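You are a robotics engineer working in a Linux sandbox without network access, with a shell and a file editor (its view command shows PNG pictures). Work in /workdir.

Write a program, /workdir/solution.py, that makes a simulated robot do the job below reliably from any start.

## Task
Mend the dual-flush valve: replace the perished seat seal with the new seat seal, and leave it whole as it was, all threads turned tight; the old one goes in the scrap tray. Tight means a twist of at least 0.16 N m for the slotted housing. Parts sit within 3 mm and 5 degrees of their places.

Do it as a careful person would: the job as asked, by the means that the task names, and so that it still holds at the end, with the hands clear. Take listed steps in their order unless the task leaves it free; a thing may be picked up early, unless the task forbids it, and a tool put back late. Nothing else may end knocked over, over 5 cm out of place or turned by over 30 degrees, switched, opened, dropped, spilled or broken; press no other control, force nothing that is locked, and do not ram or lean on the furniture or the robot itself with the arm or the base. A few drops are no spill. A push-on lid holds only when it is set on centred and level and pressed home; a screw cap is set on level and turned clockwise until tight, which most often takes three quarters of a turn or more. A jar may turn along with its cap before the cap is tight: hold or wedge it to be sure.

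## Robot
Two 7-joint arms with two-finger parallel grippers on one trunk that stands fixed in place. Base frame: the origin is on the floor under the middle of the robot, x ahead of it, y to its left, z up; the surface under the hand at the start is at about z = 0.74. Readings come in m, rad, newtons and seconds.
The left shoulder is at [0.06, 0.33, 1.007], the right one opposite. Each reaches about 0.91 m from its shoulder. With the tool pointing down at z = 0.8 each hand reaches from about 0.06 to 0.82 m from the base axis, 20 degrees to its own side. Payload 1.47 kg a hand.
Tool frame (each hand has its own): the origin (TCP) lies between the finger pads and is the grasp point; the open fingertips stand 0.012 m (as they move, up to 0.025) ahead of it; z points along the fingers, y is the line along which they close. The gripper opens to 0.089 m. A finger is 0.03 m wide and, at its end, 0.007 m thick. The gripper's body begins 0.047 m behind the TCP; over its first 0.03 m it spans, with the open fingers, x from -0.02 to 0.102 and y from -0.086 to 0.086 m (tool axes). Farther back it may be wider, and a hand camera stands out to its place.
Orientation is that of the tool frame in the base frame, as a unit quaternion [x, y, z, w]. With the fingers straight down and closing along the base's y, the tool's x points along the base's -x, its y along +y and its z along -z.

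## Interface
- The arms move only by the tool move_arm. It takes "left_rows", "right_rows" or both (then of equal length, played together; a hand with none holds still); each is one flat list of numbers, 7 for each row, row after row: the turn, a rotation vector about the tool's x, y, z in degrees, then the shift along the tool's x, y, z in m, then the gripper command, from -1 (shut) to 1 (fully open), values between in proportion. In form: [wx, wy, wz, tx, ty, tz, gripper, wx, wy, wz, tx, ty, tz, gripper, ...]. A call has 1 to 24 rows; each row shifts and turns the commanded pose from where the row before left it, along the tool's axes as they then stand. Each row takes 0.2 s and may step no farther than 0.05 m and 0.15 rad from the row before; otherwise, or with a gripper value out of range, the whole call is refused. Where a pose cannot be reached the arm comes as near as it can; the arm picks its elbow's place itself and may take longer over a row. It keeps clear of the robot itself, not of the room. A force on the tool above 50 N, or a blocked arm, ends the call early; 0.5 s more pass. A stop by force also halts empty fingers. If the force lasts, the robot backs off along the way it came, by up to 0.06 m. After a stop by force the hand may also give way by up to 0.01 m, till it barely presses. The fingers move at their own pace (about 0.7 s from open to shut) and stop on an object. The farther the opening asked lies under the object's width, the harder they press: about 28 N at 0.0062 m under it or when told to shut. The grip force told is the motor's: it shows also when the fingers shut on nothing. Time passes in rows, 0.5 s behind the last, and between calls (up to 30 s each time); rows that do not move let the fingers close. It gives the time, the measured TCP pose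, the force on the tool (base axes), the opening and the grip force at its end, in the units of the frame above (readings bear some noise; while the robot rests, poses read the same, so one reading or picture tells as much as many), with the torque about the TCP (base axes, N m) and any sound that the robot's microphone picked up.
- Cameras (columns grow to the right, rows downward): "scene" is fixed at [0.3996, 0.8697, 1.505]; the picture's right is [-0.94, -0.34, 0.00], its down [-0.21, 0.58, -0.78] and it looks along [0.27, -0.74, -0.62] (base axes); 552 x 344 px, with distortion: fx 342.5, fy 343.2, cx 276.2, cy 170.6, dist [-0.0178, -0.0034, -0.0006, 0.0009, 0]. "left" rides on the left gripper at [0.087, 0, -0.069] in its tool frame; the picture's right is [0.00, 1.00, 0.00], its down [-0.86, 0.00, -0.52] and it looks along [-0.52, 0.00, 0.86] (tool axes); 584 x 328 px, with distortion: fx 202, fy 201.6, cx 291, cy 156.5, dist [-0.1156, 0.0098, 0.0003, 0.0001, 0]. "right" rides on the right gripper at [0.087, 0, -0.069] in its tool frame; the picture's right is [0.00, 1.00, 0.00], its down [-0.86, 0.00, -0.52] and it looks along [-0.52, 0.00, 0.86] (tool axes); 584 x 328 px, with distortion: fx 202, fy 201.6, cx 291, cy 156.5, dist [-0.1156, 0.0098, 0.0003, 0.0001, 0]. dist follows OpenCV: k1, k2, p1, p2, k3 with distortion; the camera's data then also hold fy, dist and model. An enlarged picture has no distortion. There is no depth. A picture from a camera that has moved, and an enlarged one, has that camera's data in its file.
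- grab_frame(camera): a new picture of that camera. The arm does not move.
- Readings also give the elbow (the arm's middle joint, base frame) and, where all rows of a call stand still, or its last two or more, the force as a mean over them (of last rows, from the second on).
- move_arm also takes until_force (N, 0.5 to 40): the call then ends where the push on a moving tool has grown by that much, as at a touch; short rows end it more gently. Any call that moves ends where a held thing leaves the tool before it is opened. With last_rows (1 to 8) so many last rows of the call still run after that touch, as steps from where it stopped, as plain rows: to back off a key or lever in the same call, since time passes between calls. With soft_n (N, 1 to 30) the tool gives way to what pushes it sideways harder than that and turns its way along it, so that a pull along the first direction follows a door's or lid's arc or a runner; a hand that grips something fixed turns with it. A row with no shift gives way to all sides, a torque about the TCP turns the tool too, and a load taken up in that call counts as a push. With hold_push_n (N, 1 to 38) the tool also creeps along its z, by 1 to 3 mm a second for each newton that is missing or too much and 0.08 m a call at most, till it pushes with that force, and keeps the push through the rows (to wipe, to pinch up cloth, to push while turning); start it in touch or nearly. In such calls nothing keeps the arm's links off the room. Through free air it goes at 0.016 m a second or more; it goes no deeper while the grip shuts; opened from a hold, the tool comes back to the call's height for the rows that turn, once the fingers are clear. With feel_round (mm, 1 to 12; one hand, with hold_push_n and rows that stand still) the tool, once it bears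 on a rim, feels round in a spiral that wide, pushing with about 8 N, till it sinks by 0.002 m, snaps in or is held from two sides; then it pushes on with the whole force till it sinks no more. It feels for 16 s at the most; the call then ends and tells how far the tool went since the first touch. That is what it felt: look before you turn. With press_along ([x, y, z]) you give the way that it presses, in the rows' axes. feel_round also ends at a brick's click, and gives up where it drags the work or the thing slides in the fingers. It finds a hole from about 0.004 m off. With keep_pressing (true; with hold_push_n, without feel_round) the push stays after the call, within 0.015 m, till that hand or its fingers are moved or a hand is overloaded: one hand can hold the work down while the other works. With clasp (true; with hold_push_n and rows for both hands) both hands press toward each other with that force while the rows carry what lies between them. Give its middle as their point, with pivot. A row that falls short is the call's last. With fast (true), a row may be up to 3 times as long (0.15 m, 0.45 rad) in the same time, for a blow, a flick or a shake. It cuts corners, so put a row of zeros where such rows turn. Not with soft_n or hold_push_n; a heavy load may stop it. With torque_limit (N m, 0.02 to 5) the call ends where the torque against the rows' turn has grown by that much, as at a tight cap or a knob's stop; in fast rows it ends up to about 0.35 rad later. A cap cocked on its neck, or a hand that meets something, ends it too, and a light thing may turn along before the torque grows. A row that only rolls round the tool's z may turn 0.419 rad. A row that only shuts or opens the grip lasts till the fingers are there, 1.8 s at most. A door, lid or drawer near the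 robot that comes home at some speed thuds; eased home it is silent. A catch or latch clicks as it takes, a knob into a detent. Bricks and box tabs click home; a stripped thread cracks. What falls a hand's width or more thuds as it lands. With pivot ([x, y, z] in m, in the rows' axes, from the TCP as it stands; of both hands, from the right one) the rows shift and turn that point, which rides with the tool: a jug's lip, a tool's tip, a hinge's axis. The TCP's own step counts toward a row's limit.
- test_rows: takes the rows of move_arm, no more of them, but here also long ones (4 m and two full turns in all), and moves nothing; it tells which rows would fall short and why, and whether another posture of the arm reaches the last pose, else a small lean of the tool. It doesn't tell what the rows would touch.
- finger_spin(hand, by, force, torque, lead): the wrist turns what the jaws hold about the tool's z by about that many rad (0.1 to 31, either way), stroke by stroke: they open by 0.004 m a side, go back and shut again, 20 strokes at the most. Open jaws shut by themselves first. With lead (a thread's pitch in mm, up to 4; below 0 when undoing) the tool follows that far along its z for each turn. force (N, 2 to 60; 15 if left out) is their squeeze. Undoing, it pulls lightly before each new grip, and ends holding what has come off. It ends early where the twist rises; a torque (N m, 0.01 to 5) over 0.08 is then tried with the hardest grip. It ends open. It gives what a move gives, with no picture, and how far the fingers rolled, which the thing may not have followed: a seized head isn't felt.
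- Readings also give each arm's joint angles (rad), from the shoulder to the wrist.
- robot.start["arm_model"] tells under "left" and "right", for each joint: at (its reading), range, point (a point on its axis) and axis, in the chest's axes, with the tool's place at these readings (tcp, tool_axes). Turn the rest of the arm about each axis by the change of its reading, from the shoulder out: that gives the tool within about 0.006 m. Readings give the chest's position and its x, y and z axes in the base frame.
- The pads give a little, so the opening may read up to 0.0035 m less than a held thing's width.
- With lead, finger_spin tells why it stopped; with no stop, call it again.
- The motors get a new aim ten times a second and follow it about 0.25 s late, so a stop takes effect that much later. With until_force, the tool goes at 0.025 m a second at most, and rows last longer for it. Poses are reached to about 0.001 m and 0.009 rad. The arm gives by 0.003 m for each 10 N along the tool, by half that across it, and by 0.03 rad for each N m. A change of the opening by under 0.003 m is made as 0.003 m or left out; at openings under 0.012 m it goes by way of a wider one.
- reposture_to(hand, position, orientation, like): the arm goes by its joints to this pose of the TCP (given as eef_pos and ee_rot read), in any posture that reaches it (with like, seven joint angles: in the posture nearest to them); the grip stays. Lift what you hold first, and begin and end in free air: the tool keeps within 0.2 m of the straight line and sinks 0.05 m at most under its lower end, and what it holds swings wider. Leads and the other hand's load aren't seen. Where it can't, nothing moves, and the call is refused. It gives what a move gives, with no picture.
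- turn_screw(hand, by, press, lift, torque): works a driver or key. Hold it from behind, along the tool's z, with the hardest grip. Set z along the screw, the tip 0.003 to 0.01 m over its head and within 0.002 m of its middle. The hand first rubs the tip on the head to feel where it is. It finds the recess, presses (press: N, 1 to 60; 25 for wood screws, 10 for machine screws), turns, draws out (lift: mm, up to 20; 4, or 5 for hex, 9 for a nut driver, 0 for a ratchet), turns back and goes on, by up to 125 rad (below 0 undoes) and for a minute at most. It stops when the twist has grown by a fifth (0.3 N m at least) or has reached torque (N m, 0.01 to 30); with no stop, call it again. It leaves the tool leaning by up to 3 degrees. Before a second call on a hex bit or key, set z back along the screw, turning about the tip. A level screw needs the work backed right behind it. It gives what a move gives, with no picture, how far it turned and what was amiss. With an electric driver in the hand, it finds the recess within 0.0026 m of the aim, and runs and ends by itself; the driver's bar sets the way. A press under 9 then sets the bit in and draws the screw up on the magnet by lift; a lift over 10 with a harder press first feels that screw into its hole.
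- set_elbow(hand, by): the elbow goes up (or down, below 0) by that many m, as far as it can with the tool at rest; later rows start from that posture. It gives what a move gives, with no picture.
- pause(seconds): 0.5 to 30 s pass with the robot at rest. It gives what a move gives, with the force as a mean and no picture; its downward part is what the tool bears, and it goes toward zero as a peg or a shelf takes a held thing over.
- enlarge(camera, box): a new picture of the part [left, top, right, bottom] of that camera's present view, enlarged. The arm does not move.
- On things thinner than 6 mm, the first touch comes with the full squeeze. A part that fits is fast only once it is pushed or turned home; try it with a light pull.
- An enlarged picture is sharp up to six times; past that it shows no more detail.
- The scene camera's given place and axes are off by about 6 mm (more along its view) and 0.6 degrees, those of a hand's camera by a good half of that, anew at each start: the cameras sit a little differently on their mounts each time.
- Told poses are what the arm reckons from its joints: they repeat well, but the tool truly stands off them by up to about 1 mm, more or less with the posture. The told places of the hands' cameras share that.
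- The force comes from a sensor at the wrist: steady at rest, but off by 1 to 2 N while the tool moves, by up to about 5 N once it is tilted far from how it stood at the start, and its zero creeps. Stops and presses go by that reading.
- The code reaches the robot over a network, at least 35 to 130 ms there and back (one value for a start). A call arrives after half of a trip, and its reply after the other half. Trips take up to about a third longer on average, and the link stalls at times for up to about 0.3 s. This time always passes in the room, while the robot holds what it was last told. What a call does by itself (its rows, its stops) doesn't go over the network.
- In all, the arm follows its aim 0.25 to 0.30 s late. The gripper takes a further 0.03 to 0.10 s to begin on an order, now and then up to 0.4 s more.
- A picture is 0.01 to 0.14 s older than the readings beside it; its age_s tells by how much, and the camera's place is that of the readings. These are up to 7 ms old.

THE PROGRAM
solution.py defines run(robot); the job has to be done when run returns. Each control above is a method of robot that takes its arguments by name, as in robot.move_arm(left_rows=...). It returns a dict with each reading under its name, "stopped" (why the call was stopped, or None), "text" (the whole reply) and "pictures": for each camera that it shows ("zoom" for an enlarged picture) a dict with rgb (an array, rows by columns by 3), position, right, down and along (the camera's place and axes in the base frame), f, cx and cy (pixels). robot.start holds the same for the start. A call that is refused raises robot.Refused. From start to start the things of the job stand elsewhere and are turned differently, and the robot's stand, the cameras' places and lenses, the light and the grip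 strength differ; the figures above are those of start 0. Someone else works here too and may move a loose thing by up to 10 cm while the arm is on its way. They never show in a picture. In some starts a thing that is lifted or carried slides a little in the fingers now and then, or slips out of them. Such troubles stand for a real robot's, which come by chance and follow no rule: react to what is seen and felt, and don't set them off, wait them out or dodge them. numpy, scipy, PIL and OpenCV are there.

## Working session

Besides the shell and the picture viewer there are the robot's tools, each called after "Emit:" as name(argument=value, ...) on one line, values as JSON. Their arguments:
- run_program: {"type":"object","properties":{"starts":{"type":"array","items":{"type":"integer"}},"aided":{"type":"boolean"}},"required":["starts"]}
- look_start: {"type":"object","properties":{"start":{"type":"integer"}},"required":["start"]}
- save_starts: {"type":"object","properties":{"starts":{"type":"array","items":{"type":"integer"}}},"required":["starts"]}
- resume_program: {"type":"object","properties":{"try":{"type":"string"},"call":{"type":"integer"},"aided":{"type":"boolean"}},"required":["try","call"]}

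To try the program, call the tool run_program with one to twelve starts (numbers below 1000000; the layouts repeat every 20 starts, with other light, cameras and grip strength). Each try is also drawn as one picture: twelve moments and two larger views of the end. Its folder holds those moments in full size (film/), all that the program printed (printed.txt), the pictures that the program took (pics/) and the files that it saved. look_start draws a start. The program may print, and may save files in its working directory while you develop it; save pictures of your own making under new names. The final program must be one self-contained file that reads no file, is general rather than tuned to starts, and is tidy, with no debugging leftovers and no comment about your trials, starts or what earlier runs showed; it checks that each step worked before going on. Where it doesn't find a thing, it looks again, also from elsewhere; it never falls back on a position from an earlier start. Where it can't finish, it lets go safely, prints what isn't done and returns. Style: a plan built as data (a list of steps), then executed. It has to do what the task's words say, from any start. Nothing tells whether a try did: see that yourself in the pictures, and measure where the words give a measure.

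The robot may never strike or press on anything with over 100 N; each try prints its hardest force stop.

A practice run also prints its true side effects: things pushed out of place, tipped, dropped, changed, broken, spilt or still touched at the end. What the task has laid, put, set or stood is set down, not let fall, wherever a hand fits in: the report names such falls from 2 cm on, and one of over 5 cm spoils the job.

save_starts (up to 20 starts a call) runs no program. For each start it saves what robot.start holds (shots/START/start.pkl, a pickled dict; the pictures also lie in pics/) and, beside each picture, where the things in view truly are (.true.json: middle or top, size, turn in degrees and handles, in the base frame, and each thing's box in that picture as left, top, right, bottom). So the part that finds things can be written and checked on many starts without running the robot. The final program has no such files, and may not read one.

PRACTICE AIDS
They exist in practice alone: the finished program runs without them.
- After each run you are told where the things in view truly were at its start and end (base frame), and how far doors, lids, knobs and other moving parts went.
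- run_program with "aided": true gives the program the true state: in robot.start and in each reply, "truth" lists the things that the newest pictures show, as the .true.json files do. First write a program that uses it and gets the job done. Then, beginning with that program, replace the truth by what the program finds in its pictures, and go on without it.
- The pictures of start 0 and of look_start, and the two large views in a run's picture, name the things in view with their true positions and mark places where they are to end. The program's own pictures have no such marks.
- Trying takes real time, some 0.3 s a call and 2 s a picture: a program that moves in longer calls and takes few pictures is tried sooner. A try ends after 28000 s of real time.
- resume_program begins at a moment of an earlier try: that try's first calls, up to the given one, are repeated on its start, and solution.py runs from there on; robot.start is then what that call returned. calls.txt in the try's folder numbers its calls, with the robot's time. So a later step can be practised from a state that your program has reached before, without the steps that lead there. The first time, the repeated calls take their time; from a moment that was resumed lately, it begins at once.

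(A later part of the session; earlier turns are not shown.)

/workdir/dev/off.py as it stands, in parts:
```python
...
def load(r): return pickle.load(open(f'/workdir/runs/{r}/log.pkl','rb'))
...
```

```bash
cd /workdir; cat dev/wrap.py; cat dev/mk.sh; cat dev/lm.py; cat dev/calls.py; cat dev/v1.py
```

```text
# ---- development wrapper
import pickle, traceback, time as _time
_LOG=[]; _CALLS=[]; _T={}; _S=dict(t=0,job=None,step='')
def _mm(v): return np.round(np.asarray(v)*1e3,1).tolist()
class _Spy:
    def __init__(s,r): s.r=r; s.start=r.start; s.Refused=r.Refused; s.note(r.start)
    def note(s,rep):
        _S['seen']={t['name'] for t in rep.get('truth',[])}
        for t in rep.get('truth',[]): _T[t['name']]=t
    def __getattr__(s,n):
        f=getattr(s.r,n)
        def g(**k):
            rep=f(**k)
            if rep.get('pictures'): s.note(rep)
            if 't' in rep: _S['t']=rep['t']
            ex=[l for l in rep['text'].split('\n') if not l.startswith(('t:','left_','right_','chest','left joints','right joints','stopped in')) and 'stops so far' not in l] if n in('move_arm','reposture_to') else []
            if n=='reposture_to' or (n=='test_rows' and 'every row is in reach' not in rep['text']): ex=[n,rep['text'][:150] if n=='test_rows' else '']
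            if rep.get('stopped') and 'as was asked' not in rep['stopped']: ex.append(rep['stopped'][:200])
            if ex: print(f"   ! t={_S['t']}",ex)
            _CALLS.append((n,_S['step'],{a:b for a,b in k.items() if 'rows' not in a},{a:b for a,b in rep.items() if a not in('pictures','truth')}))
            for c,p in (rep.get('pictures') or {}).items():
                j=_S['job']; a=j.arm
                _LOG.append(dict(step=_S['step'],t=_S['t'],pic=p,truth={t['name']:t for t in rep.get('truth',[])},pose=(a.position,a.axes),mount=a.mount,gap=a.gap,call=len(_CALLS),tag=traceback.extract_stack()[-3].name))
            return rep
        return g
def _true(part):
    t=_T.get(part.name)
    if t is None or 'centre' not in t: return None,None
    return np.array(t['centre'])-part.shape.height/2*UP,t
def _rep(tag,job,part,fix):
    B,t=_true(part); F=level_axes(job.arm.axes)
    if fix is None: print(f"  {tag} {part.name[:9]} t={_S['t']} NONE true={t and (t['centre'],t['tilt'])} seen={part.name in _S['seen']}"); return
    if _LOG: _LOG[-1].setdefault('fix',[]).append((part.name,fix.base,fix.axes,fix.quality))
    print(f"  {tag} {part.name[:9]} t={_S['t']} q={fix.quality:.2f} tilt={fix.tilt:.1f}"+(f" err={_mm(F.T@(part.shape.middle(fix)-t['centre']))} T={t['tilt']} yaw={t['yaw']}"+('' if fix.on_end else f" ax={math.degrees(math.atan2(fix.axis[1],fix.axis[0])):.0f}") if B is not None else f" at={_mm(fix.base)}"))
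def _hook(name,after):
    f=getattr(Job,name)
    def g(job,*a,**k):
        r=f(job,*a,**k); after(job,r,*a); return r
    setattr(Job,name,g)
_hook('measure',lambda j,r,p,*a:_rep('near',j,p,r))
_hook('measure_on_tube',lambda j,r,p,*a:(_rep('seat',j,p,r),r and print('     level',_mm(r.base[2]-j.tube[2]-p.seat))))
_hook('examine',lambda j,r,p,*a:_rep('exam',j,p,r))
_hook('spot_part',lambda j,r,v,p,*a:_rep('spot',j,p,r))
def _g(j,r):
    a=j.arm; F=level_axes(a.axes); h=j.held_fix(); h.quality=j.hold.quality; _rep('hand',j,j.held,r and h)
    print('     slide',_mm(F.T@(a.position-pinch_place(j.held,h,a.axes))*-1),'gap',a.gap,'gf',a.read('gripper_force'))
_hook('gauge',_g)
_hook('spot_tray',lambda j,r,*a:print('  tray',r is not None and 'scrap' in _T and (_mm((r.base-_T['scrap']['top'])[:2]),round((math.degrees(math.atan2(r.axes[1,0],r.axes[0,0]))-_T['scrap']['yaw']+45)%90-45))))
_hook('spot_plate',lambda j,r,*a:print('  plate',round(math.degrees(math.atan2(r.place.axes[1,0],r.place.axes[0,0])))))
_hook('lies_in_tray',lambda j,r,p:_rep('intray',j,p,j.lying[p] if r else None))
def _ch(j,r,part,P,A,costs,floor):
    a=j.arm; ax=A[r]; out=a.towards(P[r]); side=ax[:,1]
    room=clearance(a.balls(part.opening,P[r],ax),[b for b in j.blocks(part) if b.top>floor+0.003])
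    print('  choose',a.side,'lay' if j.held else 'pick','at',np.round(P[r][:2]-j.tube[:2],2),'d',round(float(apart(P[r],a.shoulder)),2),'lean',round(math.degrees(math.atan2(-ax[2,0],-ax[2,2]))),'swing',round(a.outward*math.degrees(math.atan2(-side@out,np.cross(out,side)[2]))),'room',_mm(room),'cost',round(float(costs[r]),3),'spent',len(j.spent))
_hook('choose',_ch)
_hook('close_on',lambda j,r,*a:(not j.held_fix().tilt<16) and print('  closed gap',j.arm.gap,j.arm.read('joint angles').round(2).tolist()))
_hook('slide_down',lambda j,r,seat:print('  down',_mm(j.held_fix().base[2]-seat),j.arm.read('contact_force'),'stops',sum(1 for c in _CALLS[-25:] if c[1]==_S['step'] and c[3].get('stopped'))))
_hook('straddle',lambda j,r:print('  palm',_mm(r-j.tube[2]),j.arm.read('joint angles').round(2).tolist()))
_un=Job.unstraddle
def _u(j): print('  unstraddle wound',round(j.wound,1),'T',j.arm.read('ft_torque'),'grips',sum(1 for c in _CALLS if c[1]==_S['step'] and 'torque_limit' in c[2])); _un(j)
Job.unstraddle=_u
_rg=Job.regain
def _r(j):
    part=j.held; a=j.arm
    if part:
        at=j.held_fix().base; j.robot.grab_frame(camera='scene'); j.robot.pause(seconds=2); j.robot.grab_frame(camera='scene'); t=_T.get(part.name)
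        print('  LOSS',part.name,'t',_S['t'],'hand at',np.round(at-at_height(j.tube,j.table),3),'now',t and (np.round(np.array(t['centre'])-at_height(j.tube,j.table),3),t['tilt']),part.name in _S['seen'])
    _rg(j)
Job.regain=_r
_STATES=[]; _PARTS={p.name:p for p in (CAP,COLLAR,HOUSING,RING,FLOAT,DISC,OLD_SEAL,NEW_SEAL)}
def _enc(v,job):
    if isinstance(v,Part): return ('@part',v.name)
    if isinstance(v,Arm): return ('@arm',v.side)
    if isinstance(v,Block): return ('@block',_enc(v.place,job),v.radius,v.top,v.half,v.hollow)
    if isinstance(v,Fix): return ('@fix',v.base,v.axes,v.quality)
    if isinstance(v,View): return ('@view',v.picture,v.eye,v.axes)
    if isinstance(v,dict): return ('@dict',[(_enc(a,job),_enc(b,job)) for a,b in v.items()])
    if isinstance(v,(set,list)): return ('@'+type(v).__name__,[_enc(a,job) for a in v])
    return v
def _dec(v,arms):
    if not(isinstance(v,tuple) and v and isinstance(v[0],str) and v[0][0]=='@'): return v
    k=v[0][1:]
    if k=='part': return _PARTS[v[1]]
    if k=='arm': return arms[v[1]]
    if k=='block': return Block(_dec(v[1],arms),*v[2:])
    if k=='fix': return Fix(*v[1:])
    if k=='view': return View(*v[1:])
    if k=='dict': return {_dec(a,arms):_dec(b,arms) for a,b in v[1]}
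    return dict(set=set,list=list)[k](_dec(a,arms) for a in v[1])
def _save(job,title):
    _STATES.append(dict(title=title,call=len(_CALLS),job={k:_enc(v,job) for k,v in job.__dict__.items() if k!='robot'},arms={a.side:{k:v for k,v in a.__dict__.items() if k not in('robot','reading')} for a in job.arms}))
if '_RESUME' in globals():
    import base64,zlib
    _R=pickle.loads(zlib.decompress(base64.b64decode(_RESUME))); PLAN=PLAN[[s[0] for s in PLAN].index(_R['title']):]
    def _init(job,robot):
        arms={}
        for s,d in _R['arms'].items(): a=arms[s]=Arm.__new__(Arm); a.__dict__.update(d,robot=robot,reading=_R['reading'])
        job.__dict__.update(globals().get('_EXTRA',{})); job.__dict__.update({k:_dec(v,arms) for k,v in _R['job'].items()},robot=robot)
    Job.__init__=_init
_attempt=attempt
def attempt(job,title,action,*parts):
    _save(job,title); _STATES[-1]['reading']={k:v for k,v in job.arm.reading.items() if k not in('pictures','truth')}
    _S['job']=job; _S['step']=title; print(f"# {title} t={_S['t']} call={len(_CALLS)}")
    r=_attempt(job,title,action,*parts)
    if action.__name__=='survey' and r and 'top cap' in _T: print('  tube err',_mm(level_axes(job.arm.axes).T@(job.tube-[*_T['top cap']['centre'][:2],0.979])),job.arm.side)
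    return r
_run=run
def run(robot):
    import io,contextlib
    spy=_Spy(robot); buf=io.StringIO()
    try:
        with contextlib.redirect_stdout(buf):
            try: _run(spy)
            except Exception: print(traceback.format_exc())
    finally:
        open('dev.txt','w').write(buf.getvalue()); pickle.dump(_LOG,open('log.pkl','wb')); pickle.dump(_CALLS,open('calls.pkl','wb')); pickle.dump(_STATES,open('states.pkl','wb'))
        L=buf.getvalue().split('\n'); print('\n'.join([l[:170] for l in L if l.startswith(('Trouble','Not done','The valve')) or 'Error' in l][-8:]))
cd /workdir; cat dev/p1.py dev/p2.py > dev/main.py; if [ "$1" = final ]; then cp dev/main.py solution.py; else cat dev/main.py dev/wrap.py > solution.py; fi; python3 -m py_compile solution.py && echo ok
import sys; sys.path.insert(0,'/workdir/dev')
from off import *
L=load(sys.argv[1]); t0,t1=float(sys.argv[2]),float(sys.argv[3]); tags=sys.argv[4].split(',') if len(sys.argv)>4 and sys.argv[4] else None
BY={p.name:p for p in PARTS.values()}
ims=[]
for e in L:
    if not t0<=e['t']<=t1 or (tags and e['tag'] not in tags): continue
    p,R=e['pose']; eye,ax=e['mount']; v=View(e['pic'],p+R@eye,R@ax)
    items=[(BY[n].shape,Fix(b,a)) for n,b,a,q in e.get('fix',[])]
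    im=draw(v,items,1,0.8,f"{e['t']} {e['tag']} "+' '.join(f"{f[3]:.2f}" for f in e.get('fix',[])))
    ims.append(cv2.resize(im,(584,328),interpolation=cv2.INTER_AREA))
print(len(ims)); sheet(ims[:15],3 if len(ims)>4 else 2,'/workdir/m.png')
import pickle,sys,numpy as np
C=pickle.load(open(f'/workdir/runs/{sys.argv[1]}/calls.pkl','rb')); t0,t1=float(sys.argv[2]),float(sys.argv[3]); t=0
side=sys.argv[4] if len(sys.argv)>4 else 'left'
for i,(n,step,k,r) in enumerate(C):
    t=r.get('t',t)
    if t0<=t<=t1 and n!='test_rows':
        g=lambda x:r.get(side+'_'+x)
        print(i+1,n[:7],t,{a:b for a,b in k.items() if a in('until_force','torque_limit','soft_n','hold_push_n')},g('eef_pos'),'F',g('contact_force'),'Tz',g('ft_torque') and g('ft_torque')[2],'gap',g('finger_gap'),'gf',g('gripper_force'),(r.get('stopped') or '')[:70], 'H:'+str(r['heard']) if 'heard' in r else '')
import sys,glob; sys.path.insert(0,'/workdir/dev')
from off import *
BY={p.name:p for p in PARTS.values()}
res={}
for r in sorted(glob.glob('/workdir/runs/029*')+glob.glob('/workdir/runs/030*')):
    L=pickle.load(open(r+'/log.pkl','rb')); table=pickle.load(open(r+'/states.pkl','rb'))[2]['job']['table']
    for e in L:
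        if e['tag']!='measure' or 'ballast' not in e['step'] or RING.name not in e['truth']: continue
        t=e['truth'][RING.name]; c=np.array(t['centre']); p,R=e['pose']; eye,ax=e['mount']; v=View(e['pic'],p+R@eye,R@ax); F=level_axes(R)
        if apart(c,p)>0.04: continue
        grid=at_height(c+np.random.uniform(-.002,.002,3),table)+lattice((-.016,.016,.002),(-.016,.016,.002),(0,0,1))
        face=Shape(RING_FACE.drums); faceb=Shape(RING_FACE.drums,RING.bores); full=RING.shape; fullb=Shape(full.drums,RING.bores)
        for nm,ms,sl in (('face',face,.002),('faceb',faceb,.002),('faceb1',faceb,.001)):
            g=match(v,ms,'grey',grid,F,sl)
            res.setdefault(nm+' guess',[]).append([*F.T@(g.base+0.006*UP-c)*1e3,g.quality])
            if nm=='face': continue
            for fn,fs in (('face',face),('faceb',faceb),('full',full),('fullb',fullb)):
                f=best_fit(v,fs,g,[.006,.006,.003]); res.setdefault(nm+' '+fn,[]).append([*F.T@(f.base+0.006*UP-c)*1e3,f.quality])
for k,a in res.items():
    a=np.array(a); print(k.ljust(14),len(a),'mean',a.mean(0).round(2),'min',a.min(0).round(2),'max',a.max(0).round(2))
```

```bash
cd /workdir; sed -n 1000,1100p dev/p2.py; cat dev/off.py; cat dev/x6.py; ls runs | tail -20
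```

```text
TRIES = 8
PLAN = [
    ("find the valve, the new seal and the scrap tray", Job.survey),
    ("take off the top cap", Job.park, CAP),
    ("take off the stop collar", Job.park, COLLAR),
    ("unscrew the housing", Job.unscrew),
    ("take off the housing", Job.park, HOUSING),
    ("take off the ballast ring", Job.park, RING),
    ("take off the float", Job.park, FLOAT),
    ("take off the lift disc", Job.park, DISC),
    ("lay the perished seal in the scrap tray", Job.scrap, OLD_SEAL),
    ("fit the new seal", Job.refit, NEW_SEAL),
    ("fit the lift disc", Job.refit, DISC),
    ("fit the float", Job.refit, FLOAT),
    ("fit the ballast ring", Job.refit, RING),
    ("fit the housing", Job.refit, HOUSING),
    ("screw the housing tight", Job.tighten),
    ("fit the stop collar", Job.refit, COLLAR),
    ("press on the top cap", Job.refit, CAP),
    ("take the hands clear", Job.stand_clear),
]


def attempt(job, title, action, *parts):
    """Carry out a step, trying again after a mishap; True if it was done."""
    for _ in range(TRIES):
        try:
            action(job, *parts)
            return True
        except (Mishap, job.robot.Refused) as mishap:
            print(f"Trouble while trying to {title}: {mishap}")
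        for _ in range(TRIES):
            try:
                job.regain()
                break
            except (Mishap, job.robot.Refused) as mishap:
                print(f"Trouble while getting clear: {mishap}")
    return False


def run(robot):
    job = Job(robot)
    for number, step in enumerate(PLAN):
        if not attempt(job, *step):
            attempt(job, *PLAN[-1])
            print("Not done: " + "; ".join(title for title, *_ in PLAN[number:-1]))
            return
    print("The valve is mended.")
import sys,pickle,json; sys.path.insert(0,'/workdir/dev')
from p1 import *
from PIL import Image
PARTS={'cap':CAP,'collar':COLLAR,'housing':HOUSING,'ring':RING,'float':FLOAT,'disc':DISC,'old':OLD_SEAL,'new':NEW_SEAL}
def load(r): return pickle.load(open(f'/workdir/runs/{r}/log.pkl','rb'))
def draw(view,items,scale=1,gamma=0.7,text=''):
    im=(255*np.clip(view.rgb/255.,0,1)**gamma).astype(np.uint8); im=cv2.resize(im,None,fx=scale,fy=scale,interpolation=cv2.INTER_CUBIC)
    for sh,f in items:
        P,T,N,seen=sh.edges(f.base,f.axes,view.eye)
        for (u,v),s in zip((view.project(P)+0.5)*scale-0.5,seen):
            if s and abs(u)<5000 and abs(v)<5000: cv2.circle(im,(int(u*16),int(v*16)),18,(255,0,255),-1,cv2.LINE_AA,4)
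    cv2.putText(im,text,(5,18),0,0.5,(255,255,0),1,cv2.LINE_AA)
    return im
def sheet(ims,cols,out):
    H=max(i.shape[0] for i in ims); W=max(i.shape[1] for i in ims)
    ims=[np.pad(i,((0,H-i.shape[0]),(0,W-i.shape[1]),(0,0))) for i in ims]
    while len(ims)%cols: ims.append(np.zeros_like(ims[0]))
    Image.fromarray(np.vstack([np.hstack(ims[i:i+cols]) for i in range(0,len(ims),cols)])).save(out)
def calib(pic,p,R):
    t=View(pic); eye,axes=R.T@(t.eye-p),R.T@t.axes; v=View(pic,eye,axes)
    sh=lattice((-0.009,0.009,0.0015),(-0.009,0.009,0.0015),(-0.012,0.012,0.003))@axes.T
    g=match(v,OpenFingers(),None,sh,slack=0.0012)
    f=fit(v,OpenFingers(),g,[0.005]*3,[0.35]*3,Fix(np.zeros(3)))
    return f.axes.T@(eye-f.base),f.axes.T@axes,g,f,v,eye,axes

def experiment(job):
    arm=job.arm; part=NEW_SEAL; robot=job.robot
    job.find_lying(part); near=job.lying[part].base; job.use_best_for(near); arm=job.arm
    axes=job.approach(part,near); arm.opening=part.opening
    waiting=pinch_place(part,near,axes)+job.standoff(part,axes); job.travel(waiting,axes); job.descend(waiting)
    V=[('A',0.0435,0.039,False,-0.0055),('B',0.037,0.0499,False,-0.0055),('C',0.033,0.0499,False,-0.0055),('D',0.033,0.08,True,-0.0055),('E',0.037,0.0499,False,-0.007),('F',0.033,0.0499,False,-0.007),('G',0.030,0.0499,False,-0.006),('H',0.037,0.08,True,-0.0065)]
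    k=int(abs(robot.start['left_eef_pos'][0])*1e4+abs(robot.start['right_eef_pos'][1])*1e4)
    def tr():
        robot.grab_frame(camera=arm.side); B,t=_true(part); return B,t,_T.get('new seal board')
    B0,t0,b0=tr()
    for rep in range(16):
        name,sq,step,fast,pinch=V[(k+rep)%len(V)]
        found=job.measure(part,near)
        if not found or _true(part)[1]['tilt']>3: print('X lost',_true(part)); return
        near=found.base
        pos=pinch_place(part,found.base,axes)+(pinch-part.pinch)*UP
        arm.creep(at_height(pos,arm.position[2])); arm.creep(pos+0.005*UP,4)
        if arm.feel(pos-arm.position,3,SLOW): arm.shift(0.001*UP)
        B1,t1,b1=tr(); p1=arm.position
        arm.set_opening(sq); g0=arm.gap; f0=float(arm.read('gripper_force')); B2,t2,b2=tr()
        rows=[[0,0,0,*(step*UP@arm.axes)]]
        arm.reading=robot.move_arm(**arm.packed(rows),fast=fast); al=bool(arm.reading['stopped']); heard=[l for l in arm.reading['text'].split('\n') if 'heard' in l]
        B3,t3,b3=tr(); dz=arm.position[2]-p1[2]
        d=_mm(level_axes(axes).T@((B3-B1)-(arm.position-p1)))
        print('X',name,'first' if rep==0 else '','cornerz',_mm(p1[2]+(axes@[PAD,0,fingertips(0.048)])[2]-B1[2]),'closed',g0,f0,'tilt',t2['tilt'],'up',_mm(dz),'slide',d,'tilt',t3['tilt'],'gap',arm.gap,float(arm.read('gripper_force')),'alarm' if al else '',heard,'board',_mm(np.array(b3['centre'])-b1['centre']),b3['tilt'])
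        home=B0+np.array(b3['centre'])-b0['centre']; home[2]=0.756
        if B3[2]>0.766:
            p=arm.position+home-B3
            for _ in range(2):
                try: arm.move((p+0.010*UP,axes)); arm.feel(-0.012*UP,3,0.003); break
                except Mishap: pass
        arm.opening=part.opening
        for _ in range(2):
            try: arm.set_opening(part.opening); arm.move((pinch_place(part,home,axes)+job.standoff(part,axes),axes)); break
            except Mishap: pass
        near=home
PLAN=[PLAN[0],('experiment',experiment)]; TRIES=1
028_start6
028_start7
028_start8
028_start9
029_start24
029_start25
029_start26
029_start27
029_start28
029_start29
029_start30
029_start31
029_start32
029_start33
029_start34
029_start35
030_start26
030_start27
030_start32
030_start35
```

```bash
cd /workdir; cat dev/joints.py; python3 - <<'E'
import pickle,glob,numpy as np
from scipy.spatial.transform import Rotation as R
for r in sorted(glob.glob('runs/029*')+glob.glob('runs/030*')):
    C=pickle.load(open(r+'/calls.pkl','rb')); out=[]
    for side in('left','right'):
        J=np.array([c[3][side+'_joint angles']+[c[3][side+'_eef_pos'][2]] for c in C if side+'_joint angles' in c[3]])
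        hi=J[J[:,7]>1.03]
        out.append(f"{side[0]} hi j5 {hi[:,4].min():.1f} {hi[:,4].max():.1f} j6 {hi[:,5].min():.1f} {hi[:,5].max():.1f} | all j5 {J[:,4].min():.1f} {J[:,4].max():.1f} j6 {J[:,5].min():.1f}")
    print(r[5:],*out,sep='  ')
import pickle
s=pickle.load(open('shots/0/start.pkl','rb')); print(s['arm_model']['left']['range'])
E
```

```text
import pickle,sys,numpy as np
from scipy.spatial.transform import Rotation as R
C=pickle.load(open(f'/workdir/runs/{sys.argv[1]}/calls.pkl','rb')); side=sys.argv[2]; t0,t1=float(sys.argv[3]),float(sys.argv[4]); last=None
for n,step,k,r in C:
    if 't' in r and t0<=r['t']<=t1 and side+'_joint angles' in r:
        j=np.array(r[side+'_joint angles'])
        if last is None or np.abs(j-last).max()>0.25:
            A=R.from_quat(r[side+'_ee_rot']).as_matrix()
            print(r['t'],n[:5],step[:18],r[side+'_eef_pos'],'lean',round(np.degrees(np.arctan2(-A[2,0],-A[2,2]))),j.round(2).tolist(),'elbow',r[side+'_elbow']); last=j
029_start24  l hi j5 -0.2 -0.2 j6 1.8 1.8 | all j5 -0.2 -0.2 j6 1.8  r hi j5 -1.1 -0.0 j6 0.3 2.0 | all j5 -2.6 0.9 j6 0.0
029_start25  l hi j5 -1.0 0.1 j6 0.3 1.8 | all j5 -2.6 0.6 j6 -0.6  r hi j5 -0.2 -0.0 j6 1.7 1.8 | all j5 -0.2 -0.0 j6 1.7
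029_start26  l hi j5 -0.3 -0.3 j6 1.8 1.8 | all j5 -0.3 -0.3 j6 1.8  r hi j5 -1.4 0.3 j6 0.3 1.9 | all j5 -2.7 0.9 j6 -0.6
029_start27  l hi j5 -1.0 -0.0 j6 0.4 1.9 | all j5 -2.6 0.9 j6 -0.1  r hi j5 -0.4 -0.1 j6 1.8 1.8 | all j5 -0.4 -0.1 j6 1.8
029_start28  l hi j5 -0.3 -0.3 j6 1.8 1.8 | all j5 -0.3 -0.3 j6 1.8  r hi j5 -1.3 0.1 j6 0.3 1.9 | all j5 -2.7 0.9 j6 -0.2
029_start29  l hi j5 -0.3 -0.3 j6 1.8 1.8 | all j5 -0.3 -0.3 j6 1.8  r hi j5 -1.1 0.2 j6 0.3 1.9 | all j5 -2.6 0.9 j6 -0.7
029_start30  l hi j5 -0.1 -0.1 j6 1.7 1.7 | all j5 -0.1 -0.1 j6 1.7  r hi j5 -1.0 -0.0 j6 0.3 2.0 | all j5 -2.6 0.9 j6 0.0
029_start31  l hi j5 -1.0 0.2 j6 0.3 1.9 | all j5 -2.6 0.9 j6 -0.7  r hi j5 -0.3 -0.1 j6 1.8 1.8 | all j5 -0.3 -0.1 j6 1.8
029_start32  l hi j5 -1.5 -0.6 j6 0.7 2.0 | all j5 -2.7 -0.3 j6 -0.4  r hi j5 -0.3 0.0 j6 1.7 1.8 | all j5 -0.3 0.0 j6 1.7
029_start33  l hi j5 -1.1 0.1 j6 0.3 1.8 | all j5 -2.5 0.7 j6 -0.7  r hi j5 -0.2 0.0 j6 1.8 1.8 | all j5 -0.2 0.0 j6 1.8
029_start34  l hi j5 -0.3 -0.3 j6 1.8 1.8 | all j5 -0.3 -0.3 j6 1.8  r hi j5 -1.3 0.1 j6 0.3 1.9 | all j5 -2.4 0.9 j6 -0.7
029_start35  l hi j5 -0.2 -0.2 j6 1.7 1.7 | all j5 -0.2 -0.2 j6 1.7  r hi j5 -0.9 -0.0 j6 0.3 1.8 | all j5 -2.5 0.7 j6 -0.7
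030_start26  l hi j5 -0.3 -0.3 j6 1.8 1.8 | all j5 -0.3 -0.3 j6 1.8  r hi j5 -1.3 0.3 j6 0.3 1.9 | all j5 -2.7 0.9 j6 -0.4
030_start27  l hi j5 -2.6 0.3 j6 -1.7 1.9 | all j5 -2.7 0.8 j6 -1.7  r hi j5 -0.6 -0.1 j6 0.4 1.8 | all j5 -1.0 -0.1 j6 -0.2
030_start32  l hi j5 -2.3 3.1 j6 -1.4 1.9 | all j5 -2.4 3.1 j6 -1.7  r hi j5 -0.3 0.0 j6 1.7 1.8 | all j5 -0.3 0.0 j6 1.7
030_start35  l hi j5 -0.2 -0.2 j6 1.7 1.7 | all j5 -0.2 -0.2 j6 1.7  r hi j5 -2.4 -0.0 j6 -1.7 1.9 | all j5 -2.6 0.7 j6 -1.7
[[-3.05433, 3.05433], [-2.02458, 2.05949], [-3.05433, 3.05433], [-0.05236, 3.15905], [-3.05433, 3.05433], [-1.65806, 3.10669], [-3.05433, 3.05433]]
```

```bash
cd /workdir; grep -h LOSS runs/02[5-9]*/dev.txt runs/030*/dev.txt | cut -c1-200; cat runs/030_start26/dev.txt | head -120
```

```text
  LOSS stop collar t 619.2 hand at [-0.158  0.281  0.277] now (array([-0.152,  0.281,  0.019]), 90) True
  LOSS perished seat seal t 288.3 hand at [-0.096 -0.153  0.341] now (array([-0.094, -0.152,  0.344]), 14) True
  LOSS perished seat seal t 293.7 hand at [-0.097 -0.153  0.361] now (array([-0.095, -0.152,  0.364]), 14) True
  LOSS perished seat seal t 299.1 hand at [-0.096 -0.153  0.381] now (array([-0.094, -0.152,  0.384]), 14) True
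  LOSS perished seat seal t 304.5 hand at [-0.096 -0.153  0.4  ] now (array([-0.094, -0.152,  0.404]), 14) True
  LOSS perished seat seal t 309.9 hand at [-0.096 -0.153  0.42 ] now (array([-0.094, -0.153,  0.424]), 14) True
  LOSS perished seat seal t 321.8 hand at [-0.1   -0.154  0.342] now (array([-0.098, -0.154,  0.345]), 14) True
  LOSS perished seat seal t 327.1 hand at [-0.1   -0.154  0.361] now (array([-0.098, -0.154,  0.364]), 14) True
  LOSS perished seat seal t 332.6 hand at [-0.1   -0.155  0.381] now (array([-0.098, -0.154,  0.384]), 14) True
  LOSS perished seat seal t 338.0 hand at [-0.099 -0.155  0.401] now (array([-0.097, -0.154,  0.404]), 14) True
  LOSS perished seat seal t 343.4 hand at [-0.099 -0.155  0.421] now (array([-0.098, -0.154,  0.424]), 14) True
  LOSS perished seat seal t 355.1 hand at [-0.099 -0.154  0.341] now (array([-0.097, -0.153,  0.345]), 14) True
  LOSS perished seat seal t 360.5 hand at [-0.098 -0.154  0.361] now (array([-0.097, -0.153,  0.364]), 14) True
  LOSS perished seat seal t 365.9 hand at [-0.098 -0.154  0.38 ] now (array([-0.096, -0.154,  0.384]), 14) True
  LOSS perished seat seal t 371.3 hand at [-0.098 -0.154  0.401] now (array([-0.096, -0.153,  0.404]), 14) True
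  LOSS perished seat seal t 376.7 hand at [-0.098 -0.154  0.42 ] now (array([-0.096, -0.153,  0.424]), 14) True
  LOSS perished seat seal t 388.3 hand at [-0.1   -0.153  0.341] now (array([-0.098, -0.152,  0.344]), 14) True
  LOSS perished seat seal t 393.7 hand at [-0.1   -0.153  0.361] now (array([-0.098, -0.153,  0.364]), 14) True
  LOSS perished seat seal t 399.1 hand at [-0.1   -0.153  0.381] now (array([-0.098, -0.152,  0.384]), 14) True
  LOSS perished seat seal t 404.5 hand at [-0.1   -0.153  0.401] now (array([-0.098, -0.153,  0.404]), 14) True
  LOSS perished seat seal t 409.9 hand at [-0.099 -0.153  0.42 ] now (array([-0.097, -0.153,  0.424]), 14) True
  LOSS perished seat seal t 421.5 hand at [-0.1   -0.153  0.341] now (array([-0.098, -0.152,  0.344]), 14) True
  LOSS perished seat seal t 426.9 hand at [-0.1   -0.152  0.361] now (array([-0.098, -0.152,  0.364]), 14) True
  LOSS perished seat seal t 432.3 hand at [-0.1   -0.153  0.381] now (array([-0.098, -0.153,  0.384]), 14) True
  LOSS perished seat seal t 437.7 hand at [-0.099 -0.153  0.4  ] now (array([-0.097, -0.152,  0.404]), 14) True
  LOSS perished seat seal t 443.2 hand at [-0.099 -0.154  0.421] now (array([-0.097, -0.153,  0.424]), 14) True
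  LOSS perished seat seal t 295.5 hand at [ 0.012 -0.228  0.011] now (array([ 0.013, -0.23 ,  0.011]), 7) True
  LOSS perished seat seal t 317.8 hand at [-0.3    0.099  0.007] now (array([-0.299,  0.099,  0.006]), 3) True
  LOSS perished seat seal t 368.1 hand at [ 0.011 -0.229  0.08 ] now (array([ 0.01 , -0.23 ,  0.008]), 0) True
  LOSS lift disc t 384.3 hand at [-0.123 -0.102  0.277] now (array([-0.082, -0.137,  0.007]), 180) True
  LOSS top cap t 624.4 hand at [-0.181  0.1    0.029] now (array([-0.104,  0.108,  0.011]), 180) True
  LOSS top cap t 627.5 hand at [-0.181  0.1    0.029] now (array([-0.104,  0.108,  0.011]), 180) True
  LOSS top cap t 679.7 hand at [-0.     0.002  0.239] now (array([-0.002,  0.002,  0.25 ]), 180) True
  LOSS top cap t 746.5 hand at [-0.002  0.001  0.239] now (array([-0.003,  0.001,  0.25 ]), 179) True
  LOSS top cap t 813.5 hand at [ 0.002 -0.002  0.239] now (array([ 0.   , -0.002,  0.25 ]), 180) True
  LOSS top cap t 882.2 hand at [-0.001 -0.001  0.239] now (array([-0.004, -0.001,  0.25 ]), 180) True
  LOSS top cap t 891.9 hand at [-0.18   0.1    0.147] now (array([0.034, 0.097, 0.015]), 90) True
  LOSS ballast ring t 505.2 hand at [-0.001  0.001  0.238] now (array([-0.007,  0.003,  0.245]), 1) True
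  LOSS ballast ring t 189.6 hand at [-0.139  0.159  0.115] now (array([-0.14 ,  0.16 ,  0.006]), 0) True
  LOSS ballast ring t 607.9 hand at [-0.14   0.159  0.154] now (array([-0.138,  0.164,  0.006]), 0) True
  LOSS ballast ring t 661.6 hand at [-0.005 -0.003  0.238] now (array([-0.012, -0.   ,  0.245]), 0) True
  LOSS ballast ring t 732.8 hand at [-0.001  0.002  0.237] now (array([-0.008,  0.004,  0.245]), 0) True
  LOSS ballast ring t 801.5 hand at [ 0.002 -0.001  0.237] now (array([-0.005,  0.002,  0.245]), 0) True
  LOSS ballast ring t 871.1 hand at [ 0.    -0.001  0.237] now (array([-0.007,  0.001,  0.245]), 0) True
  LOSS ballast ring t 944.8 hand at [ 0.005 -0.001  0.175] now (array([-0.002,  0.001,  0.183]), 1) True
  LOSS ballast ring t 1013.7 hand at [-0.004  0.002  0.237] now (array([-0.011,  0.005,  0.245]), 0) True
  LOSS perished seat seal t 287.7 hand at [ 0.001 -0.     0.341] now (array([ 0.001, -0.001,  0.344]), 1) True
  LOSS new seat seal t 384.4 hand at [0.003 0.081 0.282] now (array([-0.018,  0.144,  0.003]), 0) True
  LOSS new seat seal t 324.2 hand at [0.    0.017 0.282] now (array([-0.001,  0.084,  0.02 ]), 47) True
# find the valve, the new seal and the scrap tray t=0 call=0
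   ! t=9.2 ['reposture_to', '']
  tray ([6.1, -6.4], 1)
  spot new seat  t=13.4 q=0.88 tilt=90.0 err=[-3.1, -4.7, 4.0] T=0 yaw=-91.0 ax=45
  plate 88
  tube err [0.4, 0.2, -0.1] right
# take off the top cap t=17.8 call=17
   ! t=28.2 ['heard: pop']
  hand top cap t=29.2 q=0.85 tilt=0.7 err=[-0.1, -0.3, 0.3] T=0 yaw=-90.0
     slide [-1.1, -0.0, -0.7] gap 0.0308 gf 28.3
  choose right lay at [-0.14  0.16] d 0.43 lean 42 swing 16 room 59.8 cost 0.021 spent 1
  near top cap t=45.9 q=0.95 tilt=0.0 err=[0.2, 0.4, 0.2] T=0 yaw=-69.0
# take off the stop collar t=45.9 call=38
  hand stop coll t=60.3 q=0.79 tilt=0.0 err=[0.2, -0.1, 0.2] T=0 yaw=-89.0
     slide [-1.4, -0.0, -0.3] gap 0.0376 gf 27.7
  choose right lay at [-0.2  -0.24] d 0.43 lean 42 swing 16 room 69.7 cost 0.031 spent 1
  near stop coll t=77.2 q=1.00 tilt=0.0 err=[0.7, 0.4, 0.1] T=0 yaw=-124.0
# unscrew the housing t=77.2 call=59
  palm -46.4 [0.62, 0.38, -0.74, 1.76, 0.3, 1.11, -3.07]
  unstraddle wound -0.2 T [-0.03 -0.01 -0.01] grips 0
# take off the housing t=130.5 call=90
  hand slotted h t=144.5 q=0.81 tilt=1.1 err=[0.1, 0.5, 0.8] T=0 yaw=-74.0
     slide [0.1, 0.1, 1.8] gap 0.058 gf 27.5
  choose right lay at [-0.14  0.46] d 0.6 lean 43 swing 16 room 102.1 cost 0.048 spent 1
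  near slotted h t=163.2 q=0.92 tilt=0.0 err=[0.1, -0.7, 0.8] T=0 yaw=-24.0
# take off the ballast ring t=163.2 call=111
  hand ballast r t=178.9 q=0.87 tilt=0.1 err=[0.6, -0.6, -0.0] T=0 yaw=-90.0
     slide [0.4, 0.0, 1.1] gap 0.0356 gf 27.6
  choose right lay at [-0.19  0.28] d 0.45 lean 42 swing 16 room 43.7 cost 0.033 spent 1
  near ballast r t=195.9 q=0.93 tilt=0.0 err=[1.1, 0.0, 0.1] T=0 yaw=-54.0
# take off the float t=195.9 call=132
  hand half-flus t=212.2 q=0.77 tilt=0.1 err=[0.5, -0.4, 0.5] T=0 yaw=-90.0
     slide [-0.2, -0.0, 1.2] gap 0.0449 gf 28.2
  choose right lay at [-0.28 -0.34] d 0.44 lean 42 swing 16 room 42.2 cost 0.044 spent 1
  near half-flus t=230.2 q=0.93 tilt=0.0 err=[-0.0, 0.5, 0.4] T=0 yaw=-142.0
# take off the lift disc t=230.2 call=153
  hand lift disc t=249.4 q=0.93 tilt=0.4 err=[-0.8, 0.4, 0.8] T=0 yaw=-90.0
     slide [-0.5, 0.1, 1.2] gap 0.0316 gf 28.2
  choose right lay at [-0.1  -0.42] d 0.62 lean 42 swing 16 room 25.0 cost 0.049 spent 1
  near lift disc t=267.4 q=0.94 tilt=0.0 err=[0.1, -0.2, 0.1] T=0 yaw=-133.0
# lay the perished seal in the scrap tray t=267.4 call=174
  hand perished  t=284.1 q=0.88 tilt=1.8 err=[-0.6, -0.6, 0.7] T=0 yaw=-90.0
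     slide [-0.0, -0.1, -5.4] gap 0.0316 gf 10.6
  tray ([5.0, -4.0], 0)
  choose right lay at [-0.02 -0.24] d 0.58 lean 32 swing 8 room 5.2 cost 0.0 spent 1
  tray ([4.3, -4.2], 0)
  intray perished  t=304.4 q=0.99 tilt=0.0 err=[1.1, -0.1, -0.1] T=0 yaw=-111.0
# fit the new seal t=304.4 call=201
  spot new seat  t=308.3 q=0.99 tilt=0.0 err=[0.0, 0.0, -0.1] T=0 yaw=-91.0
  exam new seat  t=308.3 q=0.92 tilt=0.0 err=[1.3, -0.3, -1.0] T=0 yaw=-91.0
  choose right pick at [0.04 0.31] d 0.66 lean 42 swing 16 room 77.2 cost 0.0 spent 1
  near new seat  t=316.5 q=1.00 tilt=0.0 err=[0.6, 0.5, 0.5] T=0 yaw=-91.0
  hand new seat  t=323.6 q=0.94 tilt=1.4 err=[0.0, 0.1, 1.3] T=1 yaw=-90.0
     slide [-0.0, 0.0, -2.6] gap 0.036 gf 5.4
  hand new seat  t=329.3 q=0.94 tilt=1.2 err=[-1.3, -0.5, 1.5] T=3 yaw=-118.0
     slide [-0.1, 0.1, -6.3] gap 0.036 gf 5.5
  down 0.9 [-0.4  0.7  1.2] stops 1
  seat new seat  t=348.4 q=0.90 tilt=0.1 err=[0.1, 0.4, 0.7] T=0 yaw=-119.0
     level 0.8
# fit the lift disc t=348.4 call=232
  spot lift disc t=352.7 q=0.98 tilt=180.0 err=[-6.1, -1.9, -0.1] T=0 yaw=-133.0
  exam lift disc t=352.7 q=0.91 tilt=0.0 err=[1.4, 0.0, -0.9] T=0 yaw=-133.0
  choose right pick at [-0.1  -0.42] d 0.62 lean 42 swing 16 room 25.1 cost 0.0 spent 1
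  near lift disc t=361.0 q=0.92 tilt=0.0 err=[0.2, -0.0, 0.3] T=0 yaw=-133.0
  hand lift disc t=368.7 q=0.98 tilt=0.4 err=[0.3, 0.2, -0.3] T=0 yaw=-133.0
     slide [0.0, -0.0, -0.8] gap 0.0316 gf 28.0
  hand lift disc t=374.8 q=0.94 tilt=0.3 err=[0.2, -0.3, 0.1] T=0 yaw=-91.0
     slide [0.2, 0.0, -0.8] gap 0.0316 gf 27.6
  down 0.4 [-0.7  0.7  1.3] stops 1
  seat lift disc t=394.0 q=0.85 tilt=3.1 err=[1.0, 0.0, -0.4] T=0 yaw=-91.0
     level -0.2
# fit the float t=394.0 call=264
  spot half-flus t=398.5 q=0.98 tilt=0.0 err=[0.0, 0.5, -0.1] T=0 yaw=-142.0
  exam half-flus t=398.5 q=0.89 tilt=0.0 err=[0.3, 0.4, -0.4] T=0 yaw=-142.0
  choose right pick at [-0.28 -0.34] d 0.44 lean 42 swing 16 room 43.2 cost 0.0 spent 1
  near half-flus t=406.6 q=0.92 tilt=0.0 err=[0.2, 0.4, 0.5] T=0 yaw=-142.0
  hand half-flus t=414.2 q=0.83 tilt=0.2 err=[-0.1, 0.5, 0.4] T=0 yaw=-142.0
     slide [-0.7, -0.0, 0.3] gap 0.0445 gf 27.3
  hand half-flus t=421.0 q=0.74 tilt=0.5 err=[-0.2, -0.3, 0.2] T=1 yaw=-91.0
     slide [-0.6, 0.0, 0.3] gap 0.0445 gf 27.8
  down 0.8 [-0.6  0.4  1.6] stops 1
  seat half-flus t=438.5 q=0.97 tilt=1.0 err=[0.9, -0.2, 0.5] T=0 yaw=-91.0
     level 0.6
# fit the ballast ring t=438.5 call=295
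  spot ballast r t=443.0 q=1.00 tilt=0.0 err=[0.5, -0.3, -0.1] T=0 yaw=-54.0
  exam ballast r t=443.0 q=1.00 tilt=0.0 err=[1.1, 0.5, -0.9] T=0 yaw=-54.0
  choose right pick at [-0.19  0.28] d 0.45 lean 42 swing 16 room 43.8 cost 0.0 spent 1
  near ballast r t=452.1 NONE true=([0.473, -0.117, 0.746], 0) seen=True
Trouble while trying to fit the ballast ring: the ballast ring isn't where it seemed to be
  spot ballast r t=459.1 q=1.00 tilt=0.0 err=[-0.5, -0.4, -0.1] T=0 yaw=-54.0
  exam ballast r t=459.1 q=1.00 tilt=0.0 err=[0.9, -0.6, -0.9] T=0 yaw=-54.0
  choose right pick at [-0.14  0.23] d 0.47 lean 42 swing 91 room 16.7 cost 0.0 spent 2
  near ballast r t=469.0 q=1.00 tilt=0.0 err=[5.6, -0.2, -1.2] T=0 yaw=-54.0
  hand ballast r t=476.9 q=0.80 tilt=1.2 err=[5.7, 0.0, -0.8] T=0 yaw=-54.0
     slide [0.7, 0.2, 0.5] gap 0.0352 gf 27.9
  hand ballast r t=482.4 q=0.84 tilt=2.0 err=[6.1, 0.0, -1.1] T=0 yaw=-8.0
     slide [1.3, 0.1, 0.1] gap 0.0352 gf 28.2
  hand ballast r t=491.1 q=0.79 tilt=2.0 err=[6.8, -0.3, -1.6] T=0 yaw=-8.0
     slide [1.5, 0.0, 0.0] gap 0.0352 gf 27.8
  hand ballast r t=497.2 q=0.73 tilt=2.1 err=[6.2, 0.3, -1.5] T=0 yaw=-8.0
     slide [1.4, -0.0, 0.1] gap 0.0352 gf 27.6
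Trouble while trying to fit the ballast ring: the ballast ring catches on its way down
  LOSS ballast ring t 505.2 hand at [-0.001  0.001  0.238] now (array([-0.007,  0.003,  0.245]), 1) True
  hand ballast r t=509.7 q=0.82 tilt=3.1 err=[7.0, 0.1, -1.6] T=0 yaw=-8.0
     slide [1.4, 0.0, -0.2] gap 0.0352 gf 27.7
  choose right lay at [-0.19  0.28] d 0.45 lean 45 swing 16 room 46.7 cost 0.033 spent 1
  spot ballast r t=529.4 q=1.00 tilt=0.0 err=[0.1, -0.8, -0.1] T=0 yaw=29.0
  exam ballast r t=529.4 q=1.00 tilt=0.0 err=[1.0, -0.5, -0.8] T=0 yaw=29.0
  choose right pick at [-0.19  0.28] d 0.45 lean 42 swing 16 room 45.3 cost 0.0 spent 1
  near ballast r t=537.7 q=0.93 tilt=0.0 err=[0.9, 0.0, 0.2] T=0 yaw=29.0
  hand ballast r t=544.8 q=0.92 tilt=0.4 err=[1.6, 0.2, 0.5] T=0 yaw=29.0
     slide [0.9, 0.0, 0.0] gap 0.0352 gf 28.0
  hand ballast r t=551.0 q=0.86 tilt=0.1 err=[0.2, -0.2, 0.5] T=0 yaw=-8.0
     slide [0.4, 0.1, 0.2] gap 0.0352 gf 28.3
  down 0.5 [-0.7  0.5  1. ] stops 1
  seat ballast r t=565.9 q=0.89 tilt=1.2 err=[0.3, -0.0, -1.5] T=0 yaw=-8.0
     level -1.4
# fit the housing t=565.9 call=398
  spot slotted h t=569.9 q=1.00 tilt=0.0 err=[1.5, -0.6, -0.1] T=0 yaw=-24.0
  exam slotted h t=569.9 q=0.93 tilt=0.0 err=[1.5, -1.5, -1.8] T=0 yaw=-24.0
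```

```bash
cd /workdir; grep -h "seat ballast" runs/029*/dev.txt runs/028*/dev.txt | cut -c1-100; for s in 27 32 35; do echo == $s; grep -n "Trouble\|reposture" runs/030_start$s/dev.txt | cut -c1-170 | head -24; done
```

```text
  seat ballast r t=485.2 q=0.89 tilt=1.8 err=[0.2, -0.4, -1.8] T=0 yaw=-90.0
  seat ballast r t=487.1 q=0.84 tilt=2.2 err=[-0.6, -1.4, -1.5] T=0 yaw=-91.0
  seat ballast r t=489.5 q=0.79 tilt=0.9 err=[1.2, -2.1, -1.5] T=0 yaw=-91.0
  seat ballast r t=509.6 q=0.89 tilt=1.5 err=[0.9, 1.2, -0.8] T=0 yaw=-91.0
  seat ballast r t=677.1 q=0.89 tilt=1.3 err=[0.1, 0.8, -2.0] T=0 yaw=-90.0
  seat ballast r t=470.4 q=0.87 tilt=3.9 err=[0.2, -0.3, -3.3] T=0 yaw=-89.0
  seat ballast r t=497.9 q=0.87 tilt=0.9 err=[0.0, 0.0, -2.2] T=0 yaw=-90.0
  seat ballast r t=509.4 q=0.84 tilt=1.7 err=[-0.2, 0.3, -2.2] T=0 yaw=-89.0
  seat ballast r t=488.0 q=0.87 tilt=1.4 err=[0.4, 0.3, -2.4] T=0 yaw=-91.0
  seat ballast r t=467.4 q=0.84 tilt=2.1 err=[1.4, -0.9, -2.6] T=0 yaw=-90.0
== 27
30:Trouble while trying to take off the ballast ring: stopped in row 7 (left hand): the held thing left the tool; the commanded pose is now the measured one
74:Trouble while trying to fit the lift disc: the lift disc isn't where it seemed to be
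79:Trouble while trying to fit the lift disc: the lift disc isn't where it seemed to be
84:Trouble while trying to fit the lift disc: the lift disc isn't where it seemed to be
89:Trouble while trying to fit the lift disc: the lift disc isn't where it seemed to be
94:Trouble while trying to fit the lift disc: the lift disc isn't where it seemed to be
111:Trouble while trying to fit the float: the half-flush float isn't where it seemed to be
131:Trouble while trying to fit the ballast ring: stopped in row 3 (left hand): the held thing left the tool; the commanded pose is now the measured one
145:Trouble while trying to fit the ballast ring: the ballast ring catches on its way down
162:Trouble while trying to fit the ballast ring: the ballast ring catches on its way down
179:Trouble while trying to fit the ballast ring: the ballast ring catches on its way down
196:Trouble while trying to fit the ballast ring: the ballast ring catches on its way down
213:Trouble while trying to fit the ballast ring: the ballast ring catches on its way down
230:Trouble while trying to fit the ballast ring: the ballast ring catches on its way down
258:Trouble while trying to screw the housing tight: a pose was out of reach
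260:Trouble while getting clear: a pose was out of reach
262:Trouble while getting clear: a pose was out of reach
264:Trouble while getting clear: a pose was out of reach
266:Trouble while getting clear: a pose was out of reach
268:Trouble while getting clear: a pose was out of reach
270:Trouble while getting clear: a pose was out of reach
272:Trouble while getting clear: a pose was out of reach
274:Trouble while getting clear: a pose was out of reach
276:Trouble while trying to screw the housing tight: a pose was out of reach
== 32
44:Trouble while trying to lay the perished seal in the scrap tray: no posture to be had: it found no way there; nothing moved
50:   ! t=314.0 ['reposture_to', '']
71:Trouble while trying to fit the new seal: stopped in row 7 (left hand): the held thing left the tool; the commanded pose is now the measured one
76:   ! t=396.0 ['reposture_to', '']
91:Trouble while trying to fit the lift disc: the lift disc isn't where it seemed to be
140:Trouble while trying to screw the housing tight: a pose was out of reach
143:Trouble while trying to screw the housing tight: a pose was out of reach
146:Trouble while trying to screw the housing tight: a pose was out of reach
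149:Trouble while trying to screw the housing tight: a pose was out of reach
152:Trouble while trying to screw the housing tight: a pose was out of reach
155:Trouble while trying to screw the housing tight: a pose was out of reach
158:Trouble while trying to screw the housing tight: a pose was out of reach
161:Trouble while trying to screw the housing tight: a pose was out of reach
164:   ! t=751.4 ['reposture_to', '']
== 35
49:   ! t=302.9 ['reposture_to', '']
57:Trouble while trying to fit the new seal: stopped in row 7 (right hand): the held thing left the tool; the commanded pose is now the measured one
59:Trouble while trying to fit the new seal: the fingers missed the new seat seal
67:Trouble while trying to fit the new seal: the new seat seal isn't where it seemed to be
73:Trouble while trying to fit the new seal: the new seat seal isn't where it seemed to be
79:Trouble while trying to fit the new seal: the new seat seal isn't where it seemed to be
85:Trouble while trying to fit the new seal: the new seat seal isn't where it seemed to be
91:Trouble while trying to fit the new seal: the new seat seal isn't where it seemed to be
96:Trouble while trying to fit the new seal: the new seat seal isn't where it seemed to be
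```

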